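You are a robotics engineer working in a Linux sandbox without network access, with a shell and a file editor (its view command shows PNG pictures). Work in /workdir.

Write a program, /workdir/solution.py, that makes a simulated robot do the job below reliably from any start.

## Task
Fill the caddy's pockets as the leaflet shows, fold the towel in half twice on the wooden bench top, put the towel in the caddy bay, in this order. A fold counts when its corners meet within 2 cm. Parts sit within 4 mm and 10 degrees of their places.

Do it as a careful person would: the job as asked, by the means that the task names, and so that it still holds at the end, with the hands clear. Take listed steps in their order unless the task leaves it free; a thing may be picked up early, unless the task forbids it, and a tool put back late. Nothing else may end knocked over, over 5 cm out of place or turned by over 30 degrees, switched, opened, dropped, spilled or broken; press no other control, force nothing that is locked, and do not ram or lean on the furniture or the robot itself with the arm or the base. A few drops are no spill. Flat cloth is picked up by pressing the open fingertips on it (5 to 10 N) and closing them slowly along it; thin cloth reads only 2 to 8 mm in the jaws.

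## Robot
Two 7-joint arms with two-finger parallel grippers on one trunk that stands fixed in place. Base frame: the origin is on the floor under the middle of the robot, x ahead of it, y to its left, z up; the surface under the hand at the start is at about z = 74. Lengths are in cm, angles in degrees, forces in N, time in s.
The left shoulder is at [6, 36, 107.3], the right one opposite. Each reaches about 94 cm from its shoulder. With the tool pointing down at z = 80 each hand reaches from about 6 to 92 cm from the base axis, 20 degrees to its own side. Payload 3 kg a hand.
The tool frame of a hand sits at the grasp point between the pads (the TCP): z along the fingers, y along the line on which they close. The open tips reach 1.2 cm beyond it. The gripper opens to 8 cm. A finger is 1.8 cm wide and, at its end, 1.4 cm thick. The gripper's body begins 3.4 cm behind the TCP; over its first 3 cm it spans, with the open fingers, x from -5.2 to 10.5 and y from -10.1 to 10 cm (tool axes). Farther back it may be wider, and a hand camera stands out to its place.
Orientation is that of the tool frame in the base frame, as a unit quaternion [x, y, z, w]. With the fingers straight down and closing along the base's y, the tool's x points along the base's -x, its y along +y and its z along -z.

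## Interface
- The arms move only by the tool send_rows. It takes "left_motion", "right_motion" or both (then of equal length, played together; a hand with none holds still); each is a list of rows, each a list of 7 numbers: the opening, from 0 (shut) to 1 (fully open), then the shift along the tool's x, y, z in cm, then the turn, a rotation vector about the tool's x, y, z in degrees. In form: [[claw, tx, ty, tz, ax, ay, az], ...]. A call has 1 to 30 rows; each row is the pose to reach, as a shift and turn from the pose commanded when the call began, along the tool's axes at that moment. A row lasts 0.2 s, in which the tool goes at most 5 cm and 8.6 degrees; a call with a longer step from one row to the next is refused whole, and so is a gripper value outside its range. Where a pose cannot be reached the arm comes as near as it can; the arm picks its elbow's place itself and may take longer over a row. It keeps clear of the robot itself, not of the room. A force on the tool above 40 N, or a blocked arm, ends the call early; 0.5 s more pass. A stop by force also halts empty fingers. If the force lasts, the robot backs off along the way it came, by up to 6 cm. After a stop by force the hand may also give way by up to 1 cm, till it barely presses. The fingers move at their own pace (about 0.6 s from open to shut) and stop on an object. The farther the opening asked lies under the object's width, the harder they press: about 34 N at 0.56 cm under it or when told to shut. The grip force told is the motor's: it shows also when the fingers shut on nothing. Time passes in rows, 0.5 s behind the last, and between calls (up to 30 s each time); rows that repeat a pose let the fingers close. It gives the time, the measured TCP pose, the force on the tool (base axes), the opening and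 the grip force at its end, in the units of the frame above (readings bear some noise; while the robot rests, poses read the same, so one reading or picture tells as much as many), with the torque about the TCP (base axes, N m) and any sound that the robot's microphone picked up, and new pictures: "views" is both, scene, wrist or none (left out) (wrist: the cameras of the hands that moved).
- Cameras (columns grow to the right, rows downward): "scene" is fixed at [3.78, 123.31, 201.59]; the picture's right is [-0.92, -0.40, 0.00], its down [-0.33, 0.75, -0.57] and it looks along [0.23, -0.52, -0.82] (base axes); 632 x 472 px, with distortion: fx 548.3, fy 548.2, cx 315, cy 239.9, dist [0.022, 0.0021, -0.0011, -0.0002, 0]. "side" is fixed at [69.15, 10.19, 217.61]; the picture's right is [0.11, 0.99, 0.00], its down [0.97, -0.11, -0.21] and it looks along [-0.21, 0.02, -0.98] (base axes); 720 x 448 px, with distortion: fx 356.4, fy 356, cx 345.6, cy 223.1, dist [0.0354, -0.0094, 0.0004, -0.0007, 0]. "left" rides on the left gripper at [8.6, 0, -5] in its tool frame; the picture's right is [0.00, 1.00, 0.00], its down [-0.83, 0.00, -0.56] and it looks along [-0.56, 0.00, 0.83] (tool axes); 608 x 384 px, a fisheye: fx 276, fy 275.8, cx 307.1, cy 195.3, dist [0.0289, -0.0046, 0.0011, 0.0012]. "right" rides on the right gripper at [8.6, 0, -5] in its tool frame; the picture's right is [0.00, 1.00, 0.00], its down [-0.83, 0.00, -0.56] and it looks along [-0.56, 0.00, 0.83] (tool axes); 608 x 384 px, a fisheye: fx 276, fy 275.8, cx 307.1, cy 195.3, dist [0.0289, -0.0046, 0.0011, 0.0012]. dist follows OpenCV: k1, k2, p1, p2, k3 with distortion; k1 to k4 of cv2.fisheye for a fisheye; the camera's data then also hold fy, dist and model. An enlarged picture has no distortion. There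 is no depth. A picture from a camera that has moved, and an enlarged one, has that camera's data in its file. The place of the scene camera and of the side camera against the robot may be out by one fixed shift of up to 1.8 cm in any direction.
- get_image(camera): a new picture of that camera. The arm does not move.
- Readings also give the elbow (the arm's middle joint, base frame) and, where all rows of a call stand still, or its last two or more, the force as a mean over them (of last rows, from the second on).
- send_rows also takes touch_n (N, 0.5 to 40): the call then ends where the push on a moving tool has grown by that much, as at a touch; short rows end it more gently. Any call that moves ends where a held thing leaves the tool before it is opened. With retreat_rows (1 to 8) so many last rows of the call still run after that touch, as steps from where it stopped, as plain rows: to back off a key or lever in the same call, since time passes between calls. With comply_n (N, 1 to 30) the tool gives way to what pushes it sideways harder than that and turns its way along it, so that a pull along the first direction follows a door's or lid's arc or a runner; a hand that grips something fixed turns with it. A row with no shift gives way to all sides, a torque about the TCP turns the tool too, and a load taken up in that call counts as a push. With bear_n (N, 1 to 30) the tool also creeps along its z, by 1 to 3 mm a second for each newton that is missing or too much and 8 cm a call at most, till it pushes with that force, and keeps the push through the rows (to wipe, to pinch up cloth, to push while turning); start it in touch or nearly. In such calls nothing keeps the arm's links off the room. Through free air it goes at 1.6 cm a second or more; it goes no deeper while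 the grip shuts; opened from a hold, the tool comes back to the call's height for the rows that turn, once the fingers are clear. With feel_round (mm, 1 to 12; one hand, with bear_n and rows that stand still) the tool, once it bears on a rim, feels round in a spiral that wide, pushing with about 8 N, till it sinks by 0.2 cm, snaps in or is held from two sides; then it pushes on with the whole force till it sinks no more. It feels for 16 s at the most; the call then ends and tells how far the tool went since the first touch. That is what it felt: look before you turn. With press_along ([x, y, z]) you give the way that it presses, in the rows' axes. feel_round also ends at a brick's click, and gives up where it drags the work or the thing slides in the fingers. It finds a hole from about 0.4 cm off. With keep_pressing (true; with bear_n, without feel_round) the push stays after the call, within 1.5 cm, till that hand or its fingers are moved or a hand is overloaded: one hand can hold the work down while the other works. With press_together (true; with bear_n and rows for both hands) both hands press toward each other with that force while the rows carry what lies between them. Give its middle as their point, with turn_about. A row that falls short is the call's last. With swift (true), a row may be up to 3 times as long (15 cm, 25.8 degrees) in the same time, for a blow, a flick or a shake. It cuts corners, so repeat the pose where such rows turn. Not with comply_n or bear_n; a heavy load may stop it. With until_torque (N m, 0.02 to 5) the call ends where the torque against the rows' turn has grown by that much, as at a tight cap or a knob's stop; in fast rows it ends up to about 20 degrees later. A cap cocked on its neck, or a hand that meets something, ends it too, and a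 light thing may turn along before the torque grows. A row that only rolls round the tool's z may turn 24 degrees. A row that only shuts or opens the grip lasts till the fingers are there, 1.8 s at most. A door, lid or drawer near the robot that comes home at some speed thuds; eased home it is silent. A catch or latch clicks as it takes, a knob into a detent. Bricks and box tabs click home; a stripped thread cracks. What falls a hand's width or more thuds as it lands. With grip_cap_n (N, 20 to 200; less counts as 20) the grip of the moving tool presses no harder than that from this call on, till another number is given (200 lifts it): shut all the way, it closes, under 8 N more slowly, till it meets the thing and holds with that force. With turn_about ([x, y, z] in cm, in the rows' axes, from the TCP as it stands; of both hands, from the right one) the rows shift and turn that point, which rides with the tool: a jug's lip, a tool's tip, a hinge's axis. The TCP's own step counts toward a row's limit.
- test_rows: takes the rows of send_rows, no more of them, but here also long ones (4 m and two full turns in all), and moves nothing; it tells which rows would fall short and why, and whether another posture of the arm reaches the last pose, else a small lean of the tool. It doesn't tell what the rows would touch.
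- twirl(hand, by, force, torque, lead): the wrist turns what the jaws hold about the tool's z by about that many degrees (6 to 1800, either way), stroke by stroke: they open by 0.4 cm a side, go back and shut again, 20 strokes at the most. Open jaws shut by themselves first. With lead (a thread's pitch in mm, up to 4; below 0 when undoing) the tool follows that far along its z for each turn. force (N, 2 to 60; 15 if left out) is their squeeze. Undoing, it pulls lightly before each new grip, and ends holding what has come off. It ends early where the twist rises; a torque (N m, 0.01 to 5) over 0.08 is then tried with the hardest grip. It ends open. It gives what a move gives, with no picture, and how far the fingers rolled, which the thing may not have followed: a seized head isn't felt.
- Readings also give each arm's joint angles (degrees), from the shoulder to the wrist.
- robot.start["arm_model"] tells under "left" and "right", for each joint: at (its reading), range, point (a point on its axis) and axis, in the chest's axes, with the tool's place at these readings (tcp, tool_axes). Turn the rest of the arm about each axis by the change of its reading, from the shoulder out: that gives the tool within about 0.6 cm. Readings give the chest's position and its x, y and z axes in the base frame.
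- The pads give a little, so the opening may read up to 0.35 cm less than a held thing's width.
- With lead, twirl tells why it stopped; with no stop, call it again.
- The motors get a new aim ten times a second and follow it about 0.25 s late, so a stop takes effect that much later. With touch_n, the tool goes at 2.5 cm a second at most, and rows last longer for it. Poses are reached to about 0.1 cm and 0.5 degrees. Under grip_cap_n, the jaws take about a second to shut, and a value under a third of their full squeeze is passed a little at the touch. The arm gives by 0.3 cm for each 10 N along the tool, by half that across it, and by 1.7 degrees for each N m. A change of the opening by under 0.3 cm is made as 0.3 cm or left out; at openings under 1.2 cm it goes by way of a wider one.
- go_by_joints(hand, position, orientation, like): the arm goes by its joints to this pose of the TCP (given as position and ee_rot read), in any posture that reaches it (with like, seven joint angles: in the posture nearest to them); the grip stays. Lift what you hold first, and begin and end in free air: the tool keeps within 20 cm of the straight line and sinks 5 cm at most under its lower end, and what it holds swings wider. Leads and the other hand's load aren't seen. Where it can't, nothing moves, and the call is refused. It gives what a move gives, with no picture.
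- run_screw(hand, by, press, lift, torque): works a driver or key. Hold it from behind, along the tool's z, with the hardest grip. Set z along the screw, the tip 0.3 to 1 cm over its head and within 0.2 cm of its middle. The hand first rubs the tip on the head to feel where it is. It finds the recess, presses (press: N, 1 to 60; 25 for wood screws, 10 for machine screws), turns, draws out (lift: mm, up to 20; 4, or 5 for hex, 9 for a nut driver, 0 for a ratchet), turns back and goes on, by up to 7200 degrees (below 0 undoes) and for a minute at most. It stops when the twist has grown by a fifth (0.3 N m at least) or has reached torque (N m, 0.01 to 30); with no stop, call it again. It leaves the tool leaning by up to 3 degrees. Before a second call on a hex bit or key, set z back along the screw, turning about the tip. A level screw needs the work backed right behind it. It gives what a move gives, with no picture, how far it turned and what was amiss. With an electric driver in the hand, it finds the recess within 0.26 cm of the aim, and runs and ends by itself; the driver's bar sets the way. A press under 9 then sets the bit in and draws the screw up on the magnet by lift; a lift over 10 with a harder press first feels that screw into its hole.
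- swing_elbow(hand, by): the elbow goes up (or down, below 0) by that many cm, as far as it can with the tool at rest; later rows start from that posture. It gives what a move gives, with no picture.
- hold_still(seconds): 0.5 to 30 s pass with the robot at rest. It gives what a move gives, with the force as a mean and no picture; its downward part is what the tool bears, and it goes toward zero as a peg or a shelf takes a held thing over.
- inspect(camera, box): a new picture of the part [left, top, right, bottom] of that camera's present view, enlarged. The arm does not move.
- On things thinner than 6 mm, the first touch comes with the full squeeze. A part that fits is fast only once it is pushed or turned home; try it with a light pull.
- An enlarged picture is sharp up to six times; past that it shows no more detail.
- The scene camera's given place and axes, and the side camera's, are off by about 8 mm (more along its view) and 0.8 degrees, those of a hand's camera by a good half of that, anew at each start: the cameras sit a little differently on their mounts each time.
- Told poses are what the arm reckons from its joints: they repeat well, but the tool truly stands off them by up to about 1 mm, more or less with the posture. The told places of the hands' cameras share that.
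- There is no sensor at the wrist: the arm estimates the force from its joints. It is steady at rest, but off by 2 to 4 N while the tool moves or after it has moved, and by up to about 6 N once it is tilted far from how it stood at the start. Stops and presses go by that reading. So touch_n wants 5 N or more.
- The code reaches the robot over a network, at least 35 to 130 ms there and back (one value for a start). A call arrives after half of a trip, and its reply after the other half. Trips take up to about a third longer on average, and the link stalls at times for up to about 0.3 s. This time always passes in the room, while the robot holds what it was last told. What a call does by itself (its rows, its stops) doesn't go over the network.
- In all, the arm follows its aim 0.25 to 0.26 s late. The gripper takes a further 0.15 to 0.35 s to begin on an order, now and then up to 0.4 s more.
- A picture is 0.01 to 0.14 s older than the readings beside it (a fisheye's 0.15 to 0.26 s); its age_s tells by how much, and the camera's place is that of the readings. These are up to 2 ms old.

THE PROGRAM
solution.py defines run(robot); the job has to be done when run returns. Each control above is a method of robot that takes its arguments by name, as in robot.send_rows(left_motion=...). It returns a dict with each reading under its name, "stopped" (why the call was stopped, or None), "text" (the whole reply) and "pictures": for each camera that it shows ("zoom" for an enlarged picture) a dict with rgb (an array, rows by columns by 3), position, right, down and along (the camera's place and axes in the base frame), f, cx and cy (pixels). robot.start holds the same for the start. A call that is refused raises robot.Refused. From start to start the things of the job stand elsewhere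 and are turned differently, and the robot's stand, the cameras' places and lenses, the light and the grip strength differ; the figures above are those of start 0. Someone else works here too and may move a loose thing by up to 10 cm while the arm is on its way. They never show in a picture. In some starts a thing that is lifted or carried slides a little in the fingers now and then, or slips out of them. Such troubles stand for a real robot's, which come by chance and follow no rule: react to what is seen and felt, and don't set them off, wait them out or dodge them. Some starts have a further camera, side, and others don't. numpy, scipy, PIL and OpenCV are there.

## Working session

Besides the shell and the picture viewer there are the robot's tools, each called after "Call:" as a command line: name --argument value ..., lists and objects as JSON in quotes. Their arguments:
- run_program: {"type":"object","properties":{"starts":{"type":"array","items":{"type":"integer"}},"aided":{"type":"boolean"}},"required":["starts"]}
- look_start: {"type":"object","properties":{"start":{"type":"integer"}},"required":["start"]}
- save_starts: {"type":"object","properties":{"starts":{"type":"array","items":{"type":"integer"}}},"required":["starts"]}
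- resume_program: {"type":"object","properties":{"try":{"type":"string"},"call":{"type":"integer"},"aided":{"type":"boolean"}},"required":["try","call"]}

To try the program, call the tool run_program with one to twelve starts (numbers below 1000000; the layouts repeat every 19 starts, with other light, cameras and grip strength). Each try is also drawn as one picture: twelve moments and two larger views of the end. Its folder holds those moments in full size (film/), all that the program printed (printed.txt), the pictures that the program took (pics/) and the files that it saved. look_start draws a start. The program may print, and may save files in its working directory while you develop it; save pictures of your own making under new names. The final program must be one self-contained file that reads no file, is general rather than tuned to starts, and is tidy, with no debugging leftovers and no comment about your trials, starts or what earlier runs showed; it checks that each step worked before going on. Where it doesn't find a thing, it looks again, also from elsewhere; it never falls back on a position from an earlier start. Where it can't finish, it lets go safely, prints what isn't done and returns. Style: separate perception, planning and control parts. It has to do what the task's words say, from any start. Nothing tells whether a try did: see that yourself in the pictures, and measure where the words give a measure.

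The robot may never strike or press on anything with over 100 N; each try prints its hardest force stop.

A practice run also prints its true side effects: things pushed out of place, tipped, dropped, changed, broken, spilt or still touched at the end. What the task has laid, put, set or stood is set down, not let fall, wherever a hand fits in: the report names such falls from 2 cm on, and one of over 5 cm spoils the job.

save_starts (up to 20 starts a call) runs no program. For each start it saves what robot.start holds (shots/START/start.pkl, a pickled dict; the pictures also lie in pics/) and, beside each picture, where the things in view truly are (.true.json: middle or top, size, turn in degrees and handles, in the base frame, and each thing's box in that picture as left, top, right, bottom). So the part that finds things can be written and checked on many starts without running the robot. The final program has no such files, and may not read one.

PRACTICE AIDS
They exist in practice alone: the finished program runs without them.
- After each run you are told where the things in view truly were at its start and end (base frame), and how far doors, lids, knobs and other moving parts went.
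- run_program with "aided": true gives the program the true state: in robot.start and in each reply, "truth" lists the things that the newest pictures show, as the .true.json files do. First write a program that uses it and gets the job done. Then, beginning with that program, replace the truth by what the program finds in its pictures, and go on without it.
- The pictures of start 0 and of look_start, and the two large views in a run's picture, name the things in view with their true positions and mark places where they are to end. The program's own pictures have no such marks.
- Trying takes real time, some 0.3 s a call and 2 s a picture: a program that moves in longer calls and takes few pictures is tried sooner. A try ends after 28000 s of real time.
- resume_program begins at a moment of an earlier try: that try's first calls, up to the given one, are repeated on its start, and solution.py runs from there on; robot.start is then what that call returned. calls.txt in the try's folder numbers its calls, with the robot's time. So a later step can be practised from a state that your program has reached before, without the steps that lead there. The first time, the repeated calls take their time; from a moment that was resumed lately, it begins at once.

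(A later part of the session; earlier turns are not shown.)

```bash
cd /workdir && sed -n 110,175p src/e_plan.py; sed -n 1,125p src/g_parts.py
```

```text
            best = max(best, min(room, margin))
            if room < margin:
                break
        return best

    def lift_needed(self, points):
        """How far some points must rise to pass over everything with the widest margin."""
        i, j = self._cells(points).T
        return (self.swollen[-1][i, j] - points[:, 2]).max() + 1.0


def flight(hand, start, end, relief, points):
    """The corners of a path that goes straight up, across just high enough, and straight down."""
    count = 2 + int(np.linalg.norm(end.p - start.p) / 1.5 + turn_between(hand, start, end) / 8)
    level = max(pose.p[2] + relief.lift_needed(pose(points)) for pose in [start] + steps_between(hand, start, end, count))
    return [pose.shifted(Z * max(level - pose.p[2], 0)) for pose in (start, end)] + [end]


@dataclass(eq=False)
class Grip:
    """A way of holding a part: the tool's pose in the part's frame."""
    frame: Pose
    width: float
    cost: float


def pad_contact(kind, frame):
    """How long the patch is in which a pad touches a part, on the worse side."""
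    lengths = []
    for side in (-1, 1):
        reach = side * frame.inv()(kind.corners)[:, 1]
        face = kind.corners[reach > reach.max() - 0.1]
        x, _, z = frame.inv()(box_surface(face.min(0), face.max(0), 0.15)).T
        on_pad = (abs(x) < 0.8) & (abs(z - 0.1) < 1.0)
        lengths.append(np.hypot(np.ptp(x[on_pad]), np.ptp(z[on_pad])) if on_pad.any() else 0.0)
    return min(lengths)


def grip_frames(kind):
    """Tool poses in a part's frame that may do for gripping it, each with a cost."""
    top, backs = kind.size[2], (0.0, 0.35, 0.65)
    for spin in [0] if kind.round else [0, 90, 180, 270]:
        sides = (0.0,) if kind.round or spin % 180 else (0.0, -1.2, 1.2)
        for pitch in (-110, -100, -90, -30, -20, -10, 0, 10, 20, 30, 50, 58, 66, 74, 90):
            R, steep = tool_turn(spin, pitch), abs(pitch) > 40
            heights = np.arange(top - 0.2, top / 2 - 0.3, -0.35) if steep else top - vec(0.1, 0.4, 0.7, 1.1, 1.6)
            for height, back, side in itertools.product(heights, backs if steep else [0], sides if pitch == 0 else [0]):
                cost = 0.8 * max(0.8 - (top - height), 0) + 0.8 * back + abs(side) + 0.05 * (height - top / 2)
                yield Pose(height * Z + R @ (side, 0, -back), R), cost + 0.3 * (spin % 180 > 0)
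        for roll, back, side in itertools.product((-90, 90), backs, sides):     # by its top and its foot
            R = turn(Z, spin) @ turn(X, roll)
            yield Pose(kind.corners[:, 2].max() / 2 * Z + R @ (side, 0, -back), R), 2.0 + 0.8 * back + abs(side)


@functools.lru_cache(maxsize=None)
def grips(kind):
    """The grips of a kind of part that give the pads a hold and keep the gripper's body clear of it."""
    found = []
    for frame, cost in grip_frames(kind):
        local, contact = frame.inv()(part_points(kind)), pad_contact(kind, frame)
        if contact > 0.9 and not any(((local > low - 0.3) & (local < high + 0.3)).all(1).any()
                                     for low, high in hand_boxes(OPEN)[6:]):
            found.append(Grip(frame, round(np.ptp(local[:, 1]), 2), cost + 2.0 * max(1.7 - contact, 0)))
    return found




# ======================================================================================
# The job, first step: the parts go into their pockets
# ======================================================================================

WIDE_SEARCH = (1.5, 1.0, 0.6, 0.4, 0.25, 0.2)
PARKING = {'left': Pose((36, 62, 106), tool_turn(0)), 'right': Pose((36, -45, 106), tool_turn(0))}


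class Kitting:
    """Fills the caddy's pockets with the right hand."""
    hand = 'right'

    def __init__(self, arms):
        self.arms, self.scene, self.planner = arms, None, None

    # ---- looking

    def fly(self, end, opening=None, load=None):
        """Move over everything to a pose; load is a part in the jaws and its grip."""
        start = self.arms.pose(self.hand)
        points = hand_points(OPEN)
        if load:
            points = np.vstack([points, load[1].frame.inv()(part_points(load[0].kind))])
        relief = Relief(self.scene, without=load[:1] if load else ())
        up, across, _ = flight(self.hand, start, end, relief, points)
        return self.arms.follow({self.hand: [Step(up), Step(across, opening)]})

    def view_from(self, target, yaw, slant, distance):
        pose = viewpoint(self.hand, target, yaw, slant, distance)
        if self.scene and self.scene.clutter is not None:
            self.fly(pose, OPEN)
        else:
            self.arms.go(self.hand, pose, opening=OPEN)
        return self.arms.look(self.hand)

    def sight_caddy(self):
        """A picture from above that shows the caddy, and the caddy's rough pose."""
        for y in (-12, 10, -34):
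            view = self.view_from(vec(50, y, TABLE), 0, 20, 42)
            if self.scene is None:
                balance_colours(view)
            caddy = spot_caddy(view)
            if caddy:
                return view, caddy
        raise Stuck('the caddy was not found')

    def survey(self, side=0.0):
        """Look at the caddy and the spares from five sides and bring the scene up to date."""
        first, caddy = self.sight_caddy()
        middle = caddy((0, -20, 2)) + side * Y
        views = [first] + [self.view_from(middle + offset, *angles) for offset, *angles in
                           (((0, 0, 0), -60, 40, 32), ((-9, -1, 0), 30, 12, 27),
                            ((0, -2, 0), 90, 48, 32), ((11, -1, 0), 130, 15, 27))]
        if self.scene is None:
            self.scene = Scene(calibrate(views, caddy))
            self.scene.leaflet = find_leaflet(views, self.scene.caddy)
            self.planner = MovePlanner(self.hand, self.scene, functools.partial(self.arms.can_reach, self.hand))
        else:
            self.scene.move_caddy(refit_caddy(views, caddy, [], WIDE_SEARCH)[0])
        scene = self.scene
        scene.board = find_board(views, scene.caddy)
        known = [rated(fit_level(part, views, (0.5, 0.3, 0.2)), views) if scene.is_home(part)
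                 else polish(part, views, scene)[1] for part in scene.parts]
        scene.parts = [part for part in known if part.quality > 0.4]
        missing = [kind for kind, _, _ in POCKETS]
        for part in scene.parts:
            missing.remove(part.kind)
        if missing:
            y = scene.caddy.p[1]
            scene.parts += find_parts(views, missing, scene, (26, y - 52 + min(side, 0), TABLE + 0.3),
                                      (80, y + 15 + max(side, 0), TABLE + 9))
        map_benches(views, scene)
        LOG('survey', scene.caddy, 'mount', self.arms.mounts['right'].error, *[f'\n    {p.kind.name} {p.centre} T{p.tilt:.0f} y{heading(p.pose.R[:, 0]):.0f} q{p.quality:.2f} {"home" * scene.is_home(p)}' for p in scene.parts])  # DEV

    def examine(self, part):
        """Look at a part from both its ends and from above. Tells whether it is still there."""
        along = heading(part.pose.R[:, 2] if part.tilt > 10 else part.pose.R[:, 1])
        middle = middle_yaw(self.hand, part.centre)
        yaws = sorted((middle + wrap(along + offset - middle) for offset in (0, 180)),
                      reverse=yaw_and_lean(self.hand, self.arms.pose(self.hand))[0] > middle)
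        views = [self.view_from(part.centre, yaw, slant, 21)
                 for yaw, slant in ((yaws[0], 45), (np.mean(yaws), 20), (yaws[1], 45))]
        seen = fit_part(part.kind, part.centre, views, self.scene, [part])
        LOG('examined', part.kind.name, seen.centre, f'T{seen.tilt:.0f} q{seen.quality:.2f}', seen.pose, 'moved', np.round(seen.pose.gap(part.pose), 2), TRUE(self.arms, seen))  # DEV
        part.pose, part.sunk, part.examined = seen.pose, seen.sunk, seen.quality > 0.4
        return part.examined

    def choose_part(self, pocket):
        """The part that is to go into a pocket: one that stands upright and near it, if there is a choice."""
        for side in (0, -15, 15, None):
            spares = [p for p in self.scene.parts if p.kind is pocket[0] and not self.scene.is_home(p)]
            if spares or side is None:
                goal = self.scene.goal(pocket).p
                return min(spares, key=lambda p: p.tilt + np.linalg.norm(p.centre - goal), default=None)
            self.survey(side)

    # ---- handling

    def take(self, move):
        """Grip a part, after a last look at it. Tells whether it is in the jaws."""
        arms, hand, part, stop = self.arms, self.hand, move.part, move.take
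        hover = stop.tool.shifted(7 * way_in(stop.tool))
        if not self.fly(hover, stop.opening):
            return False
        view = arms.look(hand)
        seen = rated(fit_level(part, [view], (0.6, 0.3, 0.2)), [view])
        shift = np.linalg.norm(seen.centre - part.centre)
        LOG('hover', seen.centre - part.centre, f'turn {seen.pose.gap(part.pose)[1]:.1f} q{seen.quality:.2f}', TRUE(arms, seen))  # DEV
        if seen.quality < (0.15 if part.examined else 0.3) or shift > 0.7:
            return False
        tool = seen.pose @ part.pose.inv() @ stop.tool if seen.quality > 0.35 else stop.tool
        arms.go(hand, tool.shifted(7 * way_in(tool)))
        arms.go(hand, tool, touch_n=8)
        if np.linalg.norm(arms.pose(hand).p - tool.p) < 0.4:
            width = arms.set_jaws(hand, 0)
            LOG('gripped', width, 'of', move.grip.width, 'off', arms.pose(hand).p - tool.p, arms.force(hand))  # DEV
            if abs(width - move.grip.width + 0.15) < 0.5:
                return True
            arms.set_jaws(hand, stop.opening)
        arms.go(hand, hover, speed=2)
        return False

    def measure_grip(self, move):
```

```bash
cd /workdir; ls; wc -l src/*.py
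```

```text
__pycache__
build.py
cam.py
crop.py
dev.py
ed.py
ex.py
kin.py
lg.py
mk.sh
mont.py
pics
queue.txt
r_d1.py
r_d2.py
r_run.py
r_t1.py
r_t2.py
r_t3.py
r_x.py
runs
shots
solution.py
src
start0
t1.py
t10.py
t11.py
t12.py
t13.py
t14.py
t15.py
t16.py
t17.py
t18.py
t19.py
t2.py
t20.py
t21.py
t22.py
t3.py
t4.py
t5.py
t6.py
t7.py
t8.py
t9.py
tab.py
tw.py
v
variant.txt
   118 src/a_head.py
   155 src/b_models.py
   285 src/c_view.py
   390 src/d_find.py
   127 src/d_towel.py
   316 src/e_plan.py
   122 src/e_towel.py
   116 src/f_control.py
   254 src/g_parts.py
   324 src/h_towel.py
     5 src/z_run.py
  2212 total
```

```bash
cd /workdir; cat src/h_towel.py
```

```text
# ======================================================================================
# The job, second step: the towel is spread out, folded and laid in the bay
# ======================================================================================

class Cloth:
    """The hands' ways of handling cloth."""

    def __init__(self, arms):
        self.arms, self.sweeper = arms, {}

    def holds(self, hand):
        return self.arms.openings[hand] == 0 and 0.06 < self.arms.width(hand) < 2.0

    def way(self, hand):
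        """The level direction from the pinning finger to the sweeping one."""
        return unit(self.arms.pose(hand).R[:, 1] * (1, 1, 0)) * self.sweeper[hand]

    def raised(self, hand, height):
        pose = self.arms.pose(hand)
        return pose.shifted(Z * max(TABLE + height - pose.p[2], 0))

    def hover(self, pinch):
        """Bring open jaws over their place, by way of a safe height."""
        return self.arms.follow({pinch.hand: [Step(self.raised(pinch.hand, 14)), Step(pinch.pose(lift=14), pinch.opening)]})

    def sweep(self, *pinches, press=7, rows=7):
        """Press the finger tips down and close them along the cloth. Tells whether each hand has got it."""
        arms = self.arms
        self.sweeper.update({p.hand: np.sign(p.pose().R[:, 1] @ p.way) for p in pinches})
        if (arms.follow({p.hand: [Step(p.pose(lift=7), p.opening), Step(p.pose(lift=1.4))] for p in pinches}, speed=3)
                and arms.follow({p.hand: [Step(p.pose())] for p in pinches}, speed=0.6)):
            arms.follow({p.hand: [Step(rows=3), Step(p.pose(closed=1), 0.0, rows=rows), Step()] for p in pinches}, bear_n=press)
        if arms.reply['stopped']:
            arms.follow({p.hand: [Step(opening=0.0), Step(rows=2)] for p in pinches})
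        LOG('sweep', *[f'{p.hand} {p.edge[:2]} yaw {p.yaw:.0f} -> {arms.pose(p.hand).p} w{arms.width(p.hand)}' for p in pinches])  # DEV
        return all(self.holds(p.hand) for p in pinches)

    def release(self, *hands, opening=5.5):
        """Let the sweeping fingers go back, so that the cloth springs flat again; then lift the hands off."""
        ends = {hand: self.arms.pose(hand).shifted(self.way(hand) * opening / 2) for hand in hands}
        self.arms.follow({hand: [Step(end, opening, rows=4), Step(rows=2), Step(end.shifted(8 * Z))]
                          for hand, end in ends.items()}, speed=2.5)

    def smooth(self, *edges):
        """Stroke the cloth flat toward some edges, each given as a pinch, by pressing shut fingers on it and parting them."""
        def pose(edge, inside, lift=0.0):
            return replace(edge, depth=inside, step=0.0).pose(closed=1, lift=lift)

        if (self.arms.follow({e.hand: [Step(pose(e, 7.2, 6), 0.3), Step(pose(e, 7.2, 1.8))] for e in edges}, speed=3)
                and self.arms.follow({e.hand: [Step(pose(e, 7.2, 0.2))] for e in edges}, speed=0.6)):
            self.arms.follow({e.hand: [Step(rows=2), Step(pose(e, 6.6, 0.2), OPEN, rows=8), Step()] for e in edges}, bear_n=4)
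        self.arms.follow({e.hand: [Step(self.raised(e.hand, 10))] for e in edges}, speed=3)

    def lead(self, *poses, **options):
        """Lead both hands through pairs of poses. Tells whether they got there and still hold the cloth."""
        done = self.arms.follow({hand: [Step(pair[hand]) for pair in poses] for hand in HANDS}, **options)
        return done and all(self.holds(hand) for hand in HANDS)


def abreast(x, y, height, span):
    """Poses of the hands side by side, the right one at y. Close together, they lean away from each other."""
    pitch = -np.clip(2 * (34 - span), 0, 25)
    return {hand: cloth_pose(hand, (x, y + span * (hand == 'left'), TABLE + height), pitch=pitch) for hand in HANDS}


class Folding:
    """Spreads the towel out on the bench, folds it twice and lays it in the caddy's bay."""

    def __init__(self, arms, scene):
        self.arms, self.scene, self.cloth = arms, scene, Cloth(arms)
        self.relief = self.wall = self.right_end = None
        self.missed = []

    # ---- looking

    def prepare(self):
        """Calibrate the left camera on the caddy, and map what stands around the towel."""
        arms, scene, views = self.arms, self.scene, []
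        arms.go('right', self.cloth.raised('right', 22), PARKING['right'])
        for spot, yaw, slant, distance in (((0, 38, 0), 0, 20, 42), ((0, 6, 0), 20, 20, 38), ((0, 2, 2), -70, 35, 32),
                                           ((2, 2, 2), -170, 12, 32), ((0, 45, 0), -110, 20, 40)):
            arms.go('left', viewpoint('left', scene.caddy(spot), yaw, slant, distance), opening=OPEN)
            views.append(arms.look('left'))
            if len(views) == 1:
                balance_colours(views[0])
        scene.move_caddy(calibrate(views[:4], scene.caddy, scene.parts, inertia=60))
        scene.leaflet = find_leaflet(views, scene.caddy) or scene.leaflet
        map_benches(views, scene)
        towel = ndimage.binary_dilation(sum(find_towel([view], scene.caddy).mask for view in views[::4]), iterations=12)
        scene.clutter &= sample(np.float32(towel), (GROUND - BENCH_GRID[0, 0])[..., 1::-1] / CELL_CM) < 0.5
        self.relief = Relief(scene, clutter_height=4.2)
        self.wall = scene.caddy(np.array([(-15.3, 14.2, 0), (15.3, 14.2, 0)]))[:, 1].max()
        beyond = GROUND[scene.clutter & (abs(GROUND[..., 0] - 43) < 8) & (GROUND[..., 1] > self.wall + 30)]
        self.right_end = np.clip(beyond[:, 1].min(initial=np.inf) - TOWEL_LONG - 0.8, self.wall + 3.2, self.wall + 4.5)
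        LOG('shirts', beyond[:, 1].min(initial=np.inf) - self.wall)  # DEV
        LOG('prepared', scene.caddy, arms.mounts['left'].error, 'leaflet', scene.leaflet, 'wall', self.wall)  # DEV

    def see(self, hand, height=0.0):
        view = self.arms.look(hand)
        outline = find_towel([view], self.scene.caddy, height)
        SHOW(self.arms, view, outline)  # DEV
        return outline

    def survey(self, y=24, yaws=(0, -90), height=0.0):
        """The towel's outline, seen from above a spot so far to the left of the caddy."""
        views = []
        for yaw in yaws:
            self.arms.go('left', self.cloth.raised('left', 18),
                         viewpoint('left', vec(47, self.wall + y, TABLE), yaw, 18, 42), opening=OPEN)
            views.append(self.arms.look('left'))
        outline = find_towel(views, self.scene.caddy, height)
        SHOW(self.arms, views[0], outline)  # DEV
        return outline

    # ---- spreading out

    def misses(self, point):
        return sum(np.linalg.norm(point - spot) < 4 for spot in self.missed)

    def doubt(self, corner):
        """How unpromising a corner is to pinch, with the misses so far."""
        return corner.doubt + 0.8 * self.misses(corner.tip)

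    def take(self, hand, corners):
        """Pinch the first of some corners that the hand can get at."""
        for corner in corners:
            step = 0.6 if self.misses(corner.tip) % 2 else 0.2
            pinch = plan_pinch(hand, corner, self.relief, step)
            if pinch and self.cloth.hover(pinch):
                closer = self.see(hand).nearest(corner.tip, 2.5)
                if (self.cloth.sweep(closer and plan_pinch(hand, closer, self.relief, step) or pinch)
                        and self.arms.go(hand, self.cloth.raised(hand, 7), speed=2) and self.cloth.holds(hand)):
                    return True
                self.missed.append(corner.tip)
                self.cloth.release(hand)
                return False
        return False

    def hand_over(self):
        """Trail the towel from the left hand, so that the right one can take the corner that hangs lowest."""
        arms, cloth = self.arms, self.cloth
        spot, way = vec(39, self.wall + 6, TABLE), turn(Z, 78) @ X

        def along(distance, height):
            return cloth_pose('left', at_height(spot + distance * way, height), -70)

        distance = 25
        if not (arms.go('left', cloth.raised('left', 14), along(12, 44), along(-15, 49), speed=3.5)
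                and arms.follow({'left': [Step(rows=3), Step(along(5, 29)), Step(along(distance, 10))],
                                 'right': [Step(), Step(), Step(cloth_pose('right', (38, self.wall - 5, 98), 90, -10), OPEN)]},
                                speed=2.5)):
            return False
        self.missed = []
        while distance < 47 and cloth.holds('left'):
            outline = self.see('right')
            tips = [corner for corner in outline.corners if corner.doubt < 1.0 and plan_pinch('right', corner, self.relief)
                    and np.linalg.norm((corner.tip - arms.pose('left').p)[:2]) > 27]
            if tips:
                return self.take('right', sorted(tips, key=self.doubt))
            rear = outline.points[:, 1].min(initial=np.inf) - self.wall
            if rear > 16:
                break
            distance += 3.5
            arms.go('left', along(distance, 10), speed=1.5)
        return False

    def stretch(self):
        """Lift the towel between both hands and draw it taut. Returns the distance between them, or None."""
        arms, cloth, y = self.arms, self.cloth, self.wall + 2
        span = np.clip(np.linalg.norm(arms.pose('left').p - arms.pose('right').p) - 3, 22, 44)
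        if not cloth.lead({hand: cloth.raised(hand, 12) for hand in HANDS}, abreast(39, y, 34, span), speed=4):
            return None
        slack = arms.force('right')
        tr = []  # DEV
        while span < 48 and (arms.force('right') - slack)[1] < 2.0:
            span += 1.3
            if not (arms.go('left', abreast(39, y, 34, span)['left']) and all(cloth.holds(hand) for hand in HANDS)):
                return None
            tr.append((round(float(span), 1), round(float((arms.force('right') - slack)[1]), 1)))  # DEV
        LOG('stretched', tr[-4:], len(tr), slack, arms.width('left'), arms.width('right'))  # DEV
        return span - 1.0

    def lay(self, span, height):
        """Lay the hanging towel down, its lowest edge along the bench's near edge, till the hands are at a height."""
        hang = min(TOWEL_LONG * TOWEL_SHORT / (span + 2 * INSET), TOWEL_LONG) - 4.5
        y = self.right_end + (TOWEL_LONG - span) / 2
        end = {hand: pose.shifted(Z * max(self.relief.lift_needed(pose(hand_points(0))), 0))
               for hand, pose in abreast(NEAR_EDGE + hang + 3.5 - height, y, height, span).items()}
        return (self.cloth.lead(abreast(37, y, hang + 6, span), abreast(NEAR_EDGE - 5, y, hang + 7, span), speed=3.5)
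                and self.cloth.lead(abreast(NEAR_EDGE - 5, y, hang + 6, span), abreast(NEAR_EDGE - 4, y, hang, span), end, speed=2))

    def lowest_edge(self):
        """The edge that lies on the bench after a lay, if it is a flat long one."""
        ends = [min([corner for corner in self.see(hand).corners if corner.doubt < 0.8 and corner.tip[0] < NEAR_EDGE + 6
                     and abs(corner.tip[1] - self.arms.pose(hand).p[1]) < 6], key=lambda c: c.doubt, default=None)
                for hand in HANDS]
        return Edge(ends[0].tip, ends[1].tip) if all(ends) and is_edge(*ends, TOWEL_LONG) else None

    def try_partners(self):
        """With the right hand keeping its hold, let the left one take other corners till a long edge lies flat."""
        for _ in range(4):
            span = self.stretch()
            if span is None or not self.lay(span, 6):
                return
            self.cloth.release('left')
            outline, held = self.survey(28, yaws=(-90,)), self.arms.pose('right').p
            if near_edge(outline):
                return
            corners = [corner for corner in outline.corners if np.linalg.norm((corner.tip - held)[:2]) > 26]
            LOG('choice', [(corner, round(float(corner.doubt + partner_cost(corner, held)), 1), round(float(np.linalg.norm(corner.tip - held)), 1)) for corner in corners])  # DEV
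            if not self.take('left', sorted(corners, key=lambda corner: corner.doubt + partner_cost(corner, held))):
                return

    def let_go(self):
        """Lay down whatever the hands hold, and take the right one out of the way."""
        arms, cloth = self.arms, self.cloth
        shut = [hand for hand in HANDS if arms.openings[hand] == 0]
        holder = next((hand for hand in shut if cloth.holds(hand)), None)
        if holder and arms.pose(holder).p[2] > TABLE + 20:
            other = 'right' if holder == 'left' else 'left'
            arms.set_jaws(other, OPEN)
            arms.go(other, cloth.raised(other, 26), self.aside(other))
            arms.go(holder, cloth_pose(holder, (44, self.wall + 9, TABLE + 38)), speed=3)
            arms.go(holder, cloth_pose(holder, (50, self.wall + 36, 80) if holder == 'left' else (39, self.wall + 6, 82)), speed=2.5)
            shut = [holder]
        elif holder == 'left' and arms.pose('left').p[1] > self.wall + 44:
            arms.go('left', cloth_pose('left', (52, self.wall + 38, 82)), speed=2.5)
        if shut:
            cloth.release(*shut)
        arms.go('right', cloth.raised('right', 16), self.aside('right'))

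    def aside(self, hand):
        return cloth_pose(hand, (38, self.wall + (50 if hand == 'left' else -46), TABLE + 28))

    def spread(self):
        """Bring the towel to lie with a long edge flat along the bench's near edge, and return that edge."""
        for _ in range(10):
            outline = self.survey()
            edge = near_edge(outline)
            if edge and all(edge.pinch(hand).fits(self.relief) and self.misses(edge.hold_point(hand)) < 2 for hand in HANDS):
                return edge
            LOG('no edge', edge)  # DEV
            if self.take('left', sorted(outline.corners, key=self.doubt)) and self.hand_over():
                self.try_partners()
            self.let_go()
        raise Stuck('the towel could not be spread out')

    # ---- folding

    def fold_lengthwise(self, edge):
        """Lift the towel by its near edge, lay its lower half down and bring the held edge onto the lowest one."""
        cloth, span = self.cloth, np.linalg.norm(edge.left - edge.right) - 2 * INSET
        if not all(cloth.hover(edge.pinch(hand)) for hand in HANDS):
            return None
        ends = [self.see(hand).nearest(end, 2.0) for hand, end in zip(HANDS, (edge.left, edge.right))]
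        if not all(ends):
            return None
        edge = Edge(ends[0].tip, ends[1].tip)
        if not cloth.sweep(*[edge.pinch(hand) for hand in HANDS]):
            self.missed.append(edge.left)
            return None
        if not (cloth.lead({hand: cloth.raised(hand, 10) for hand in HANDS}, speed=3) and self.lay(span, 12)):
            return None
        edge = self.lowest_edge()
        if edge is None:
            return None
        paths = {hand: [cloth_pose(hand, point, edge.pinch(hand).yaw)
                        for point in landing(edge.hold_point(hand), edge.inward, TOWEL_SHORT / 2, 4.8, 2.4)] for hand in HANDS}
        if not cloth.lead(*[dict(zip(HANDS, pair)) for pair in zip(*paths.values())], speed=1.5):
            return None
        MARK(self.arms, 'held 1', edge.left, edge.right)  # DEV
        cloth.release(*HANDS)
        MARK(self.arms, 'released 1')  # DEV
        cloth.smooth(*[edge.pinch(hand) for hand in HANDS])
        return edge

    def fold_across(self, edge):
        """Lay the right end of the strip onto the left one."""
        arms, cloth, half = self.arms, self.cloth, TOWEL_LONG / 2
        outline = self.survey(yaws=(0,))
        MARK(self.arms, 'FOLD1', edge.left, edge.right)  # DEV
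        ends = [outline.nearest(end, 3.0) for end in (edge.left, edge.right)]
        edge = Edge(ends[0].tip, ends[1].tip) if all(ends) else edge
        along, inset = edge.along, 6.0 * edge.inward
        pinch = Pinch('left', edge.right + inset, -along, yaw_along(along, 0), margin=0.8, step=0.3)
        if not (pinch.fits(self.relief) and cloth.hover(pinch) and cloth.sweep(pinch)):
            LOG('no pinch', pinch.fits(self.relief), pinch)  # DEV
            return None
        crease, radius = at_height(pinch.edge + half * along, 1.4), half - 5.2
        arms.go('left', *[cloth_pose('left', crease + radius * (np.sin(angle) * Z - np.cos(angle) * along), pinch.yaw)
                          for angle in np.radians((25, 55, 90))], speed=2)
        target = self.see('left').nearest(edge.left, 3.0)
        target = target.tip if target else edge.left
        arms.go('left', *[cloth_pose('left', point, pinch.yaw) for point in landing(target + inset, -along, half, 4.6, 3.0)],
                speed=1.5)
        MARK(self.arms, 'held 2', target)  # DEV
        cloth.sweeper['left'] *= -1
        cloth.release('left')
        MARK(self.arms, 'released 2')  # DEV
        cloth.smooth(Pinch('left', target + inset - along, along, pinch.yaw))
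        return Edge(target, target - half * along)

    def stow(self, edge):
        """Draw the packet by its last crease over the caddy's wall and round into the bay."""
        arms, cloth, caddy = self.arms, self.cloth, self.scene.caddy
        outline = self.survey(32, height=0.6)
        MARK(self.arms, 'FOLD2', edge.left)  # DEV
        spine = outline.extent(edge.along)[0] * edge.along + outline.extent(edge.inward).mean() * edge.inward
        pinch = Pinch('left', spine, -edge.along, yaw_along(edge.along, 0), margin=1.6, step=0.5)
        if not (cloth.hover(pinch) and cloth.sweep(pinch)):
            return False
        start = arms.pose('left')
        path = [Pose(at_height(start.p - 2 * edge.along, 3.0), start.R)]
        path += [Pose(caddy(point), tool_turn(yaw, pitch)) for point, yaw, pitch in (
            ((-7.5, 19, 5.0), 0, 0), ((-7.0, 11, 5.0), 3, 0), ((-5.0, 5, 4.2), 15, 5), ((0, 2.5, 3.6), 45, 12), ((8.5, 3, 3.3), 72, 12))]
        for pose in path:  # DEV
            arms.go('left', pose, speed=1.5); MARK(arms, 'carry', pose.p)  # DEV
        arms.go('left', path[-1], speed=1.5)
        cloth.release('left', opening=3.0)
        self.survey(-9, yaws=(0,), height=1.0)
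        MARK(self.arms, 'STOWED')  # DEV
        return True
```

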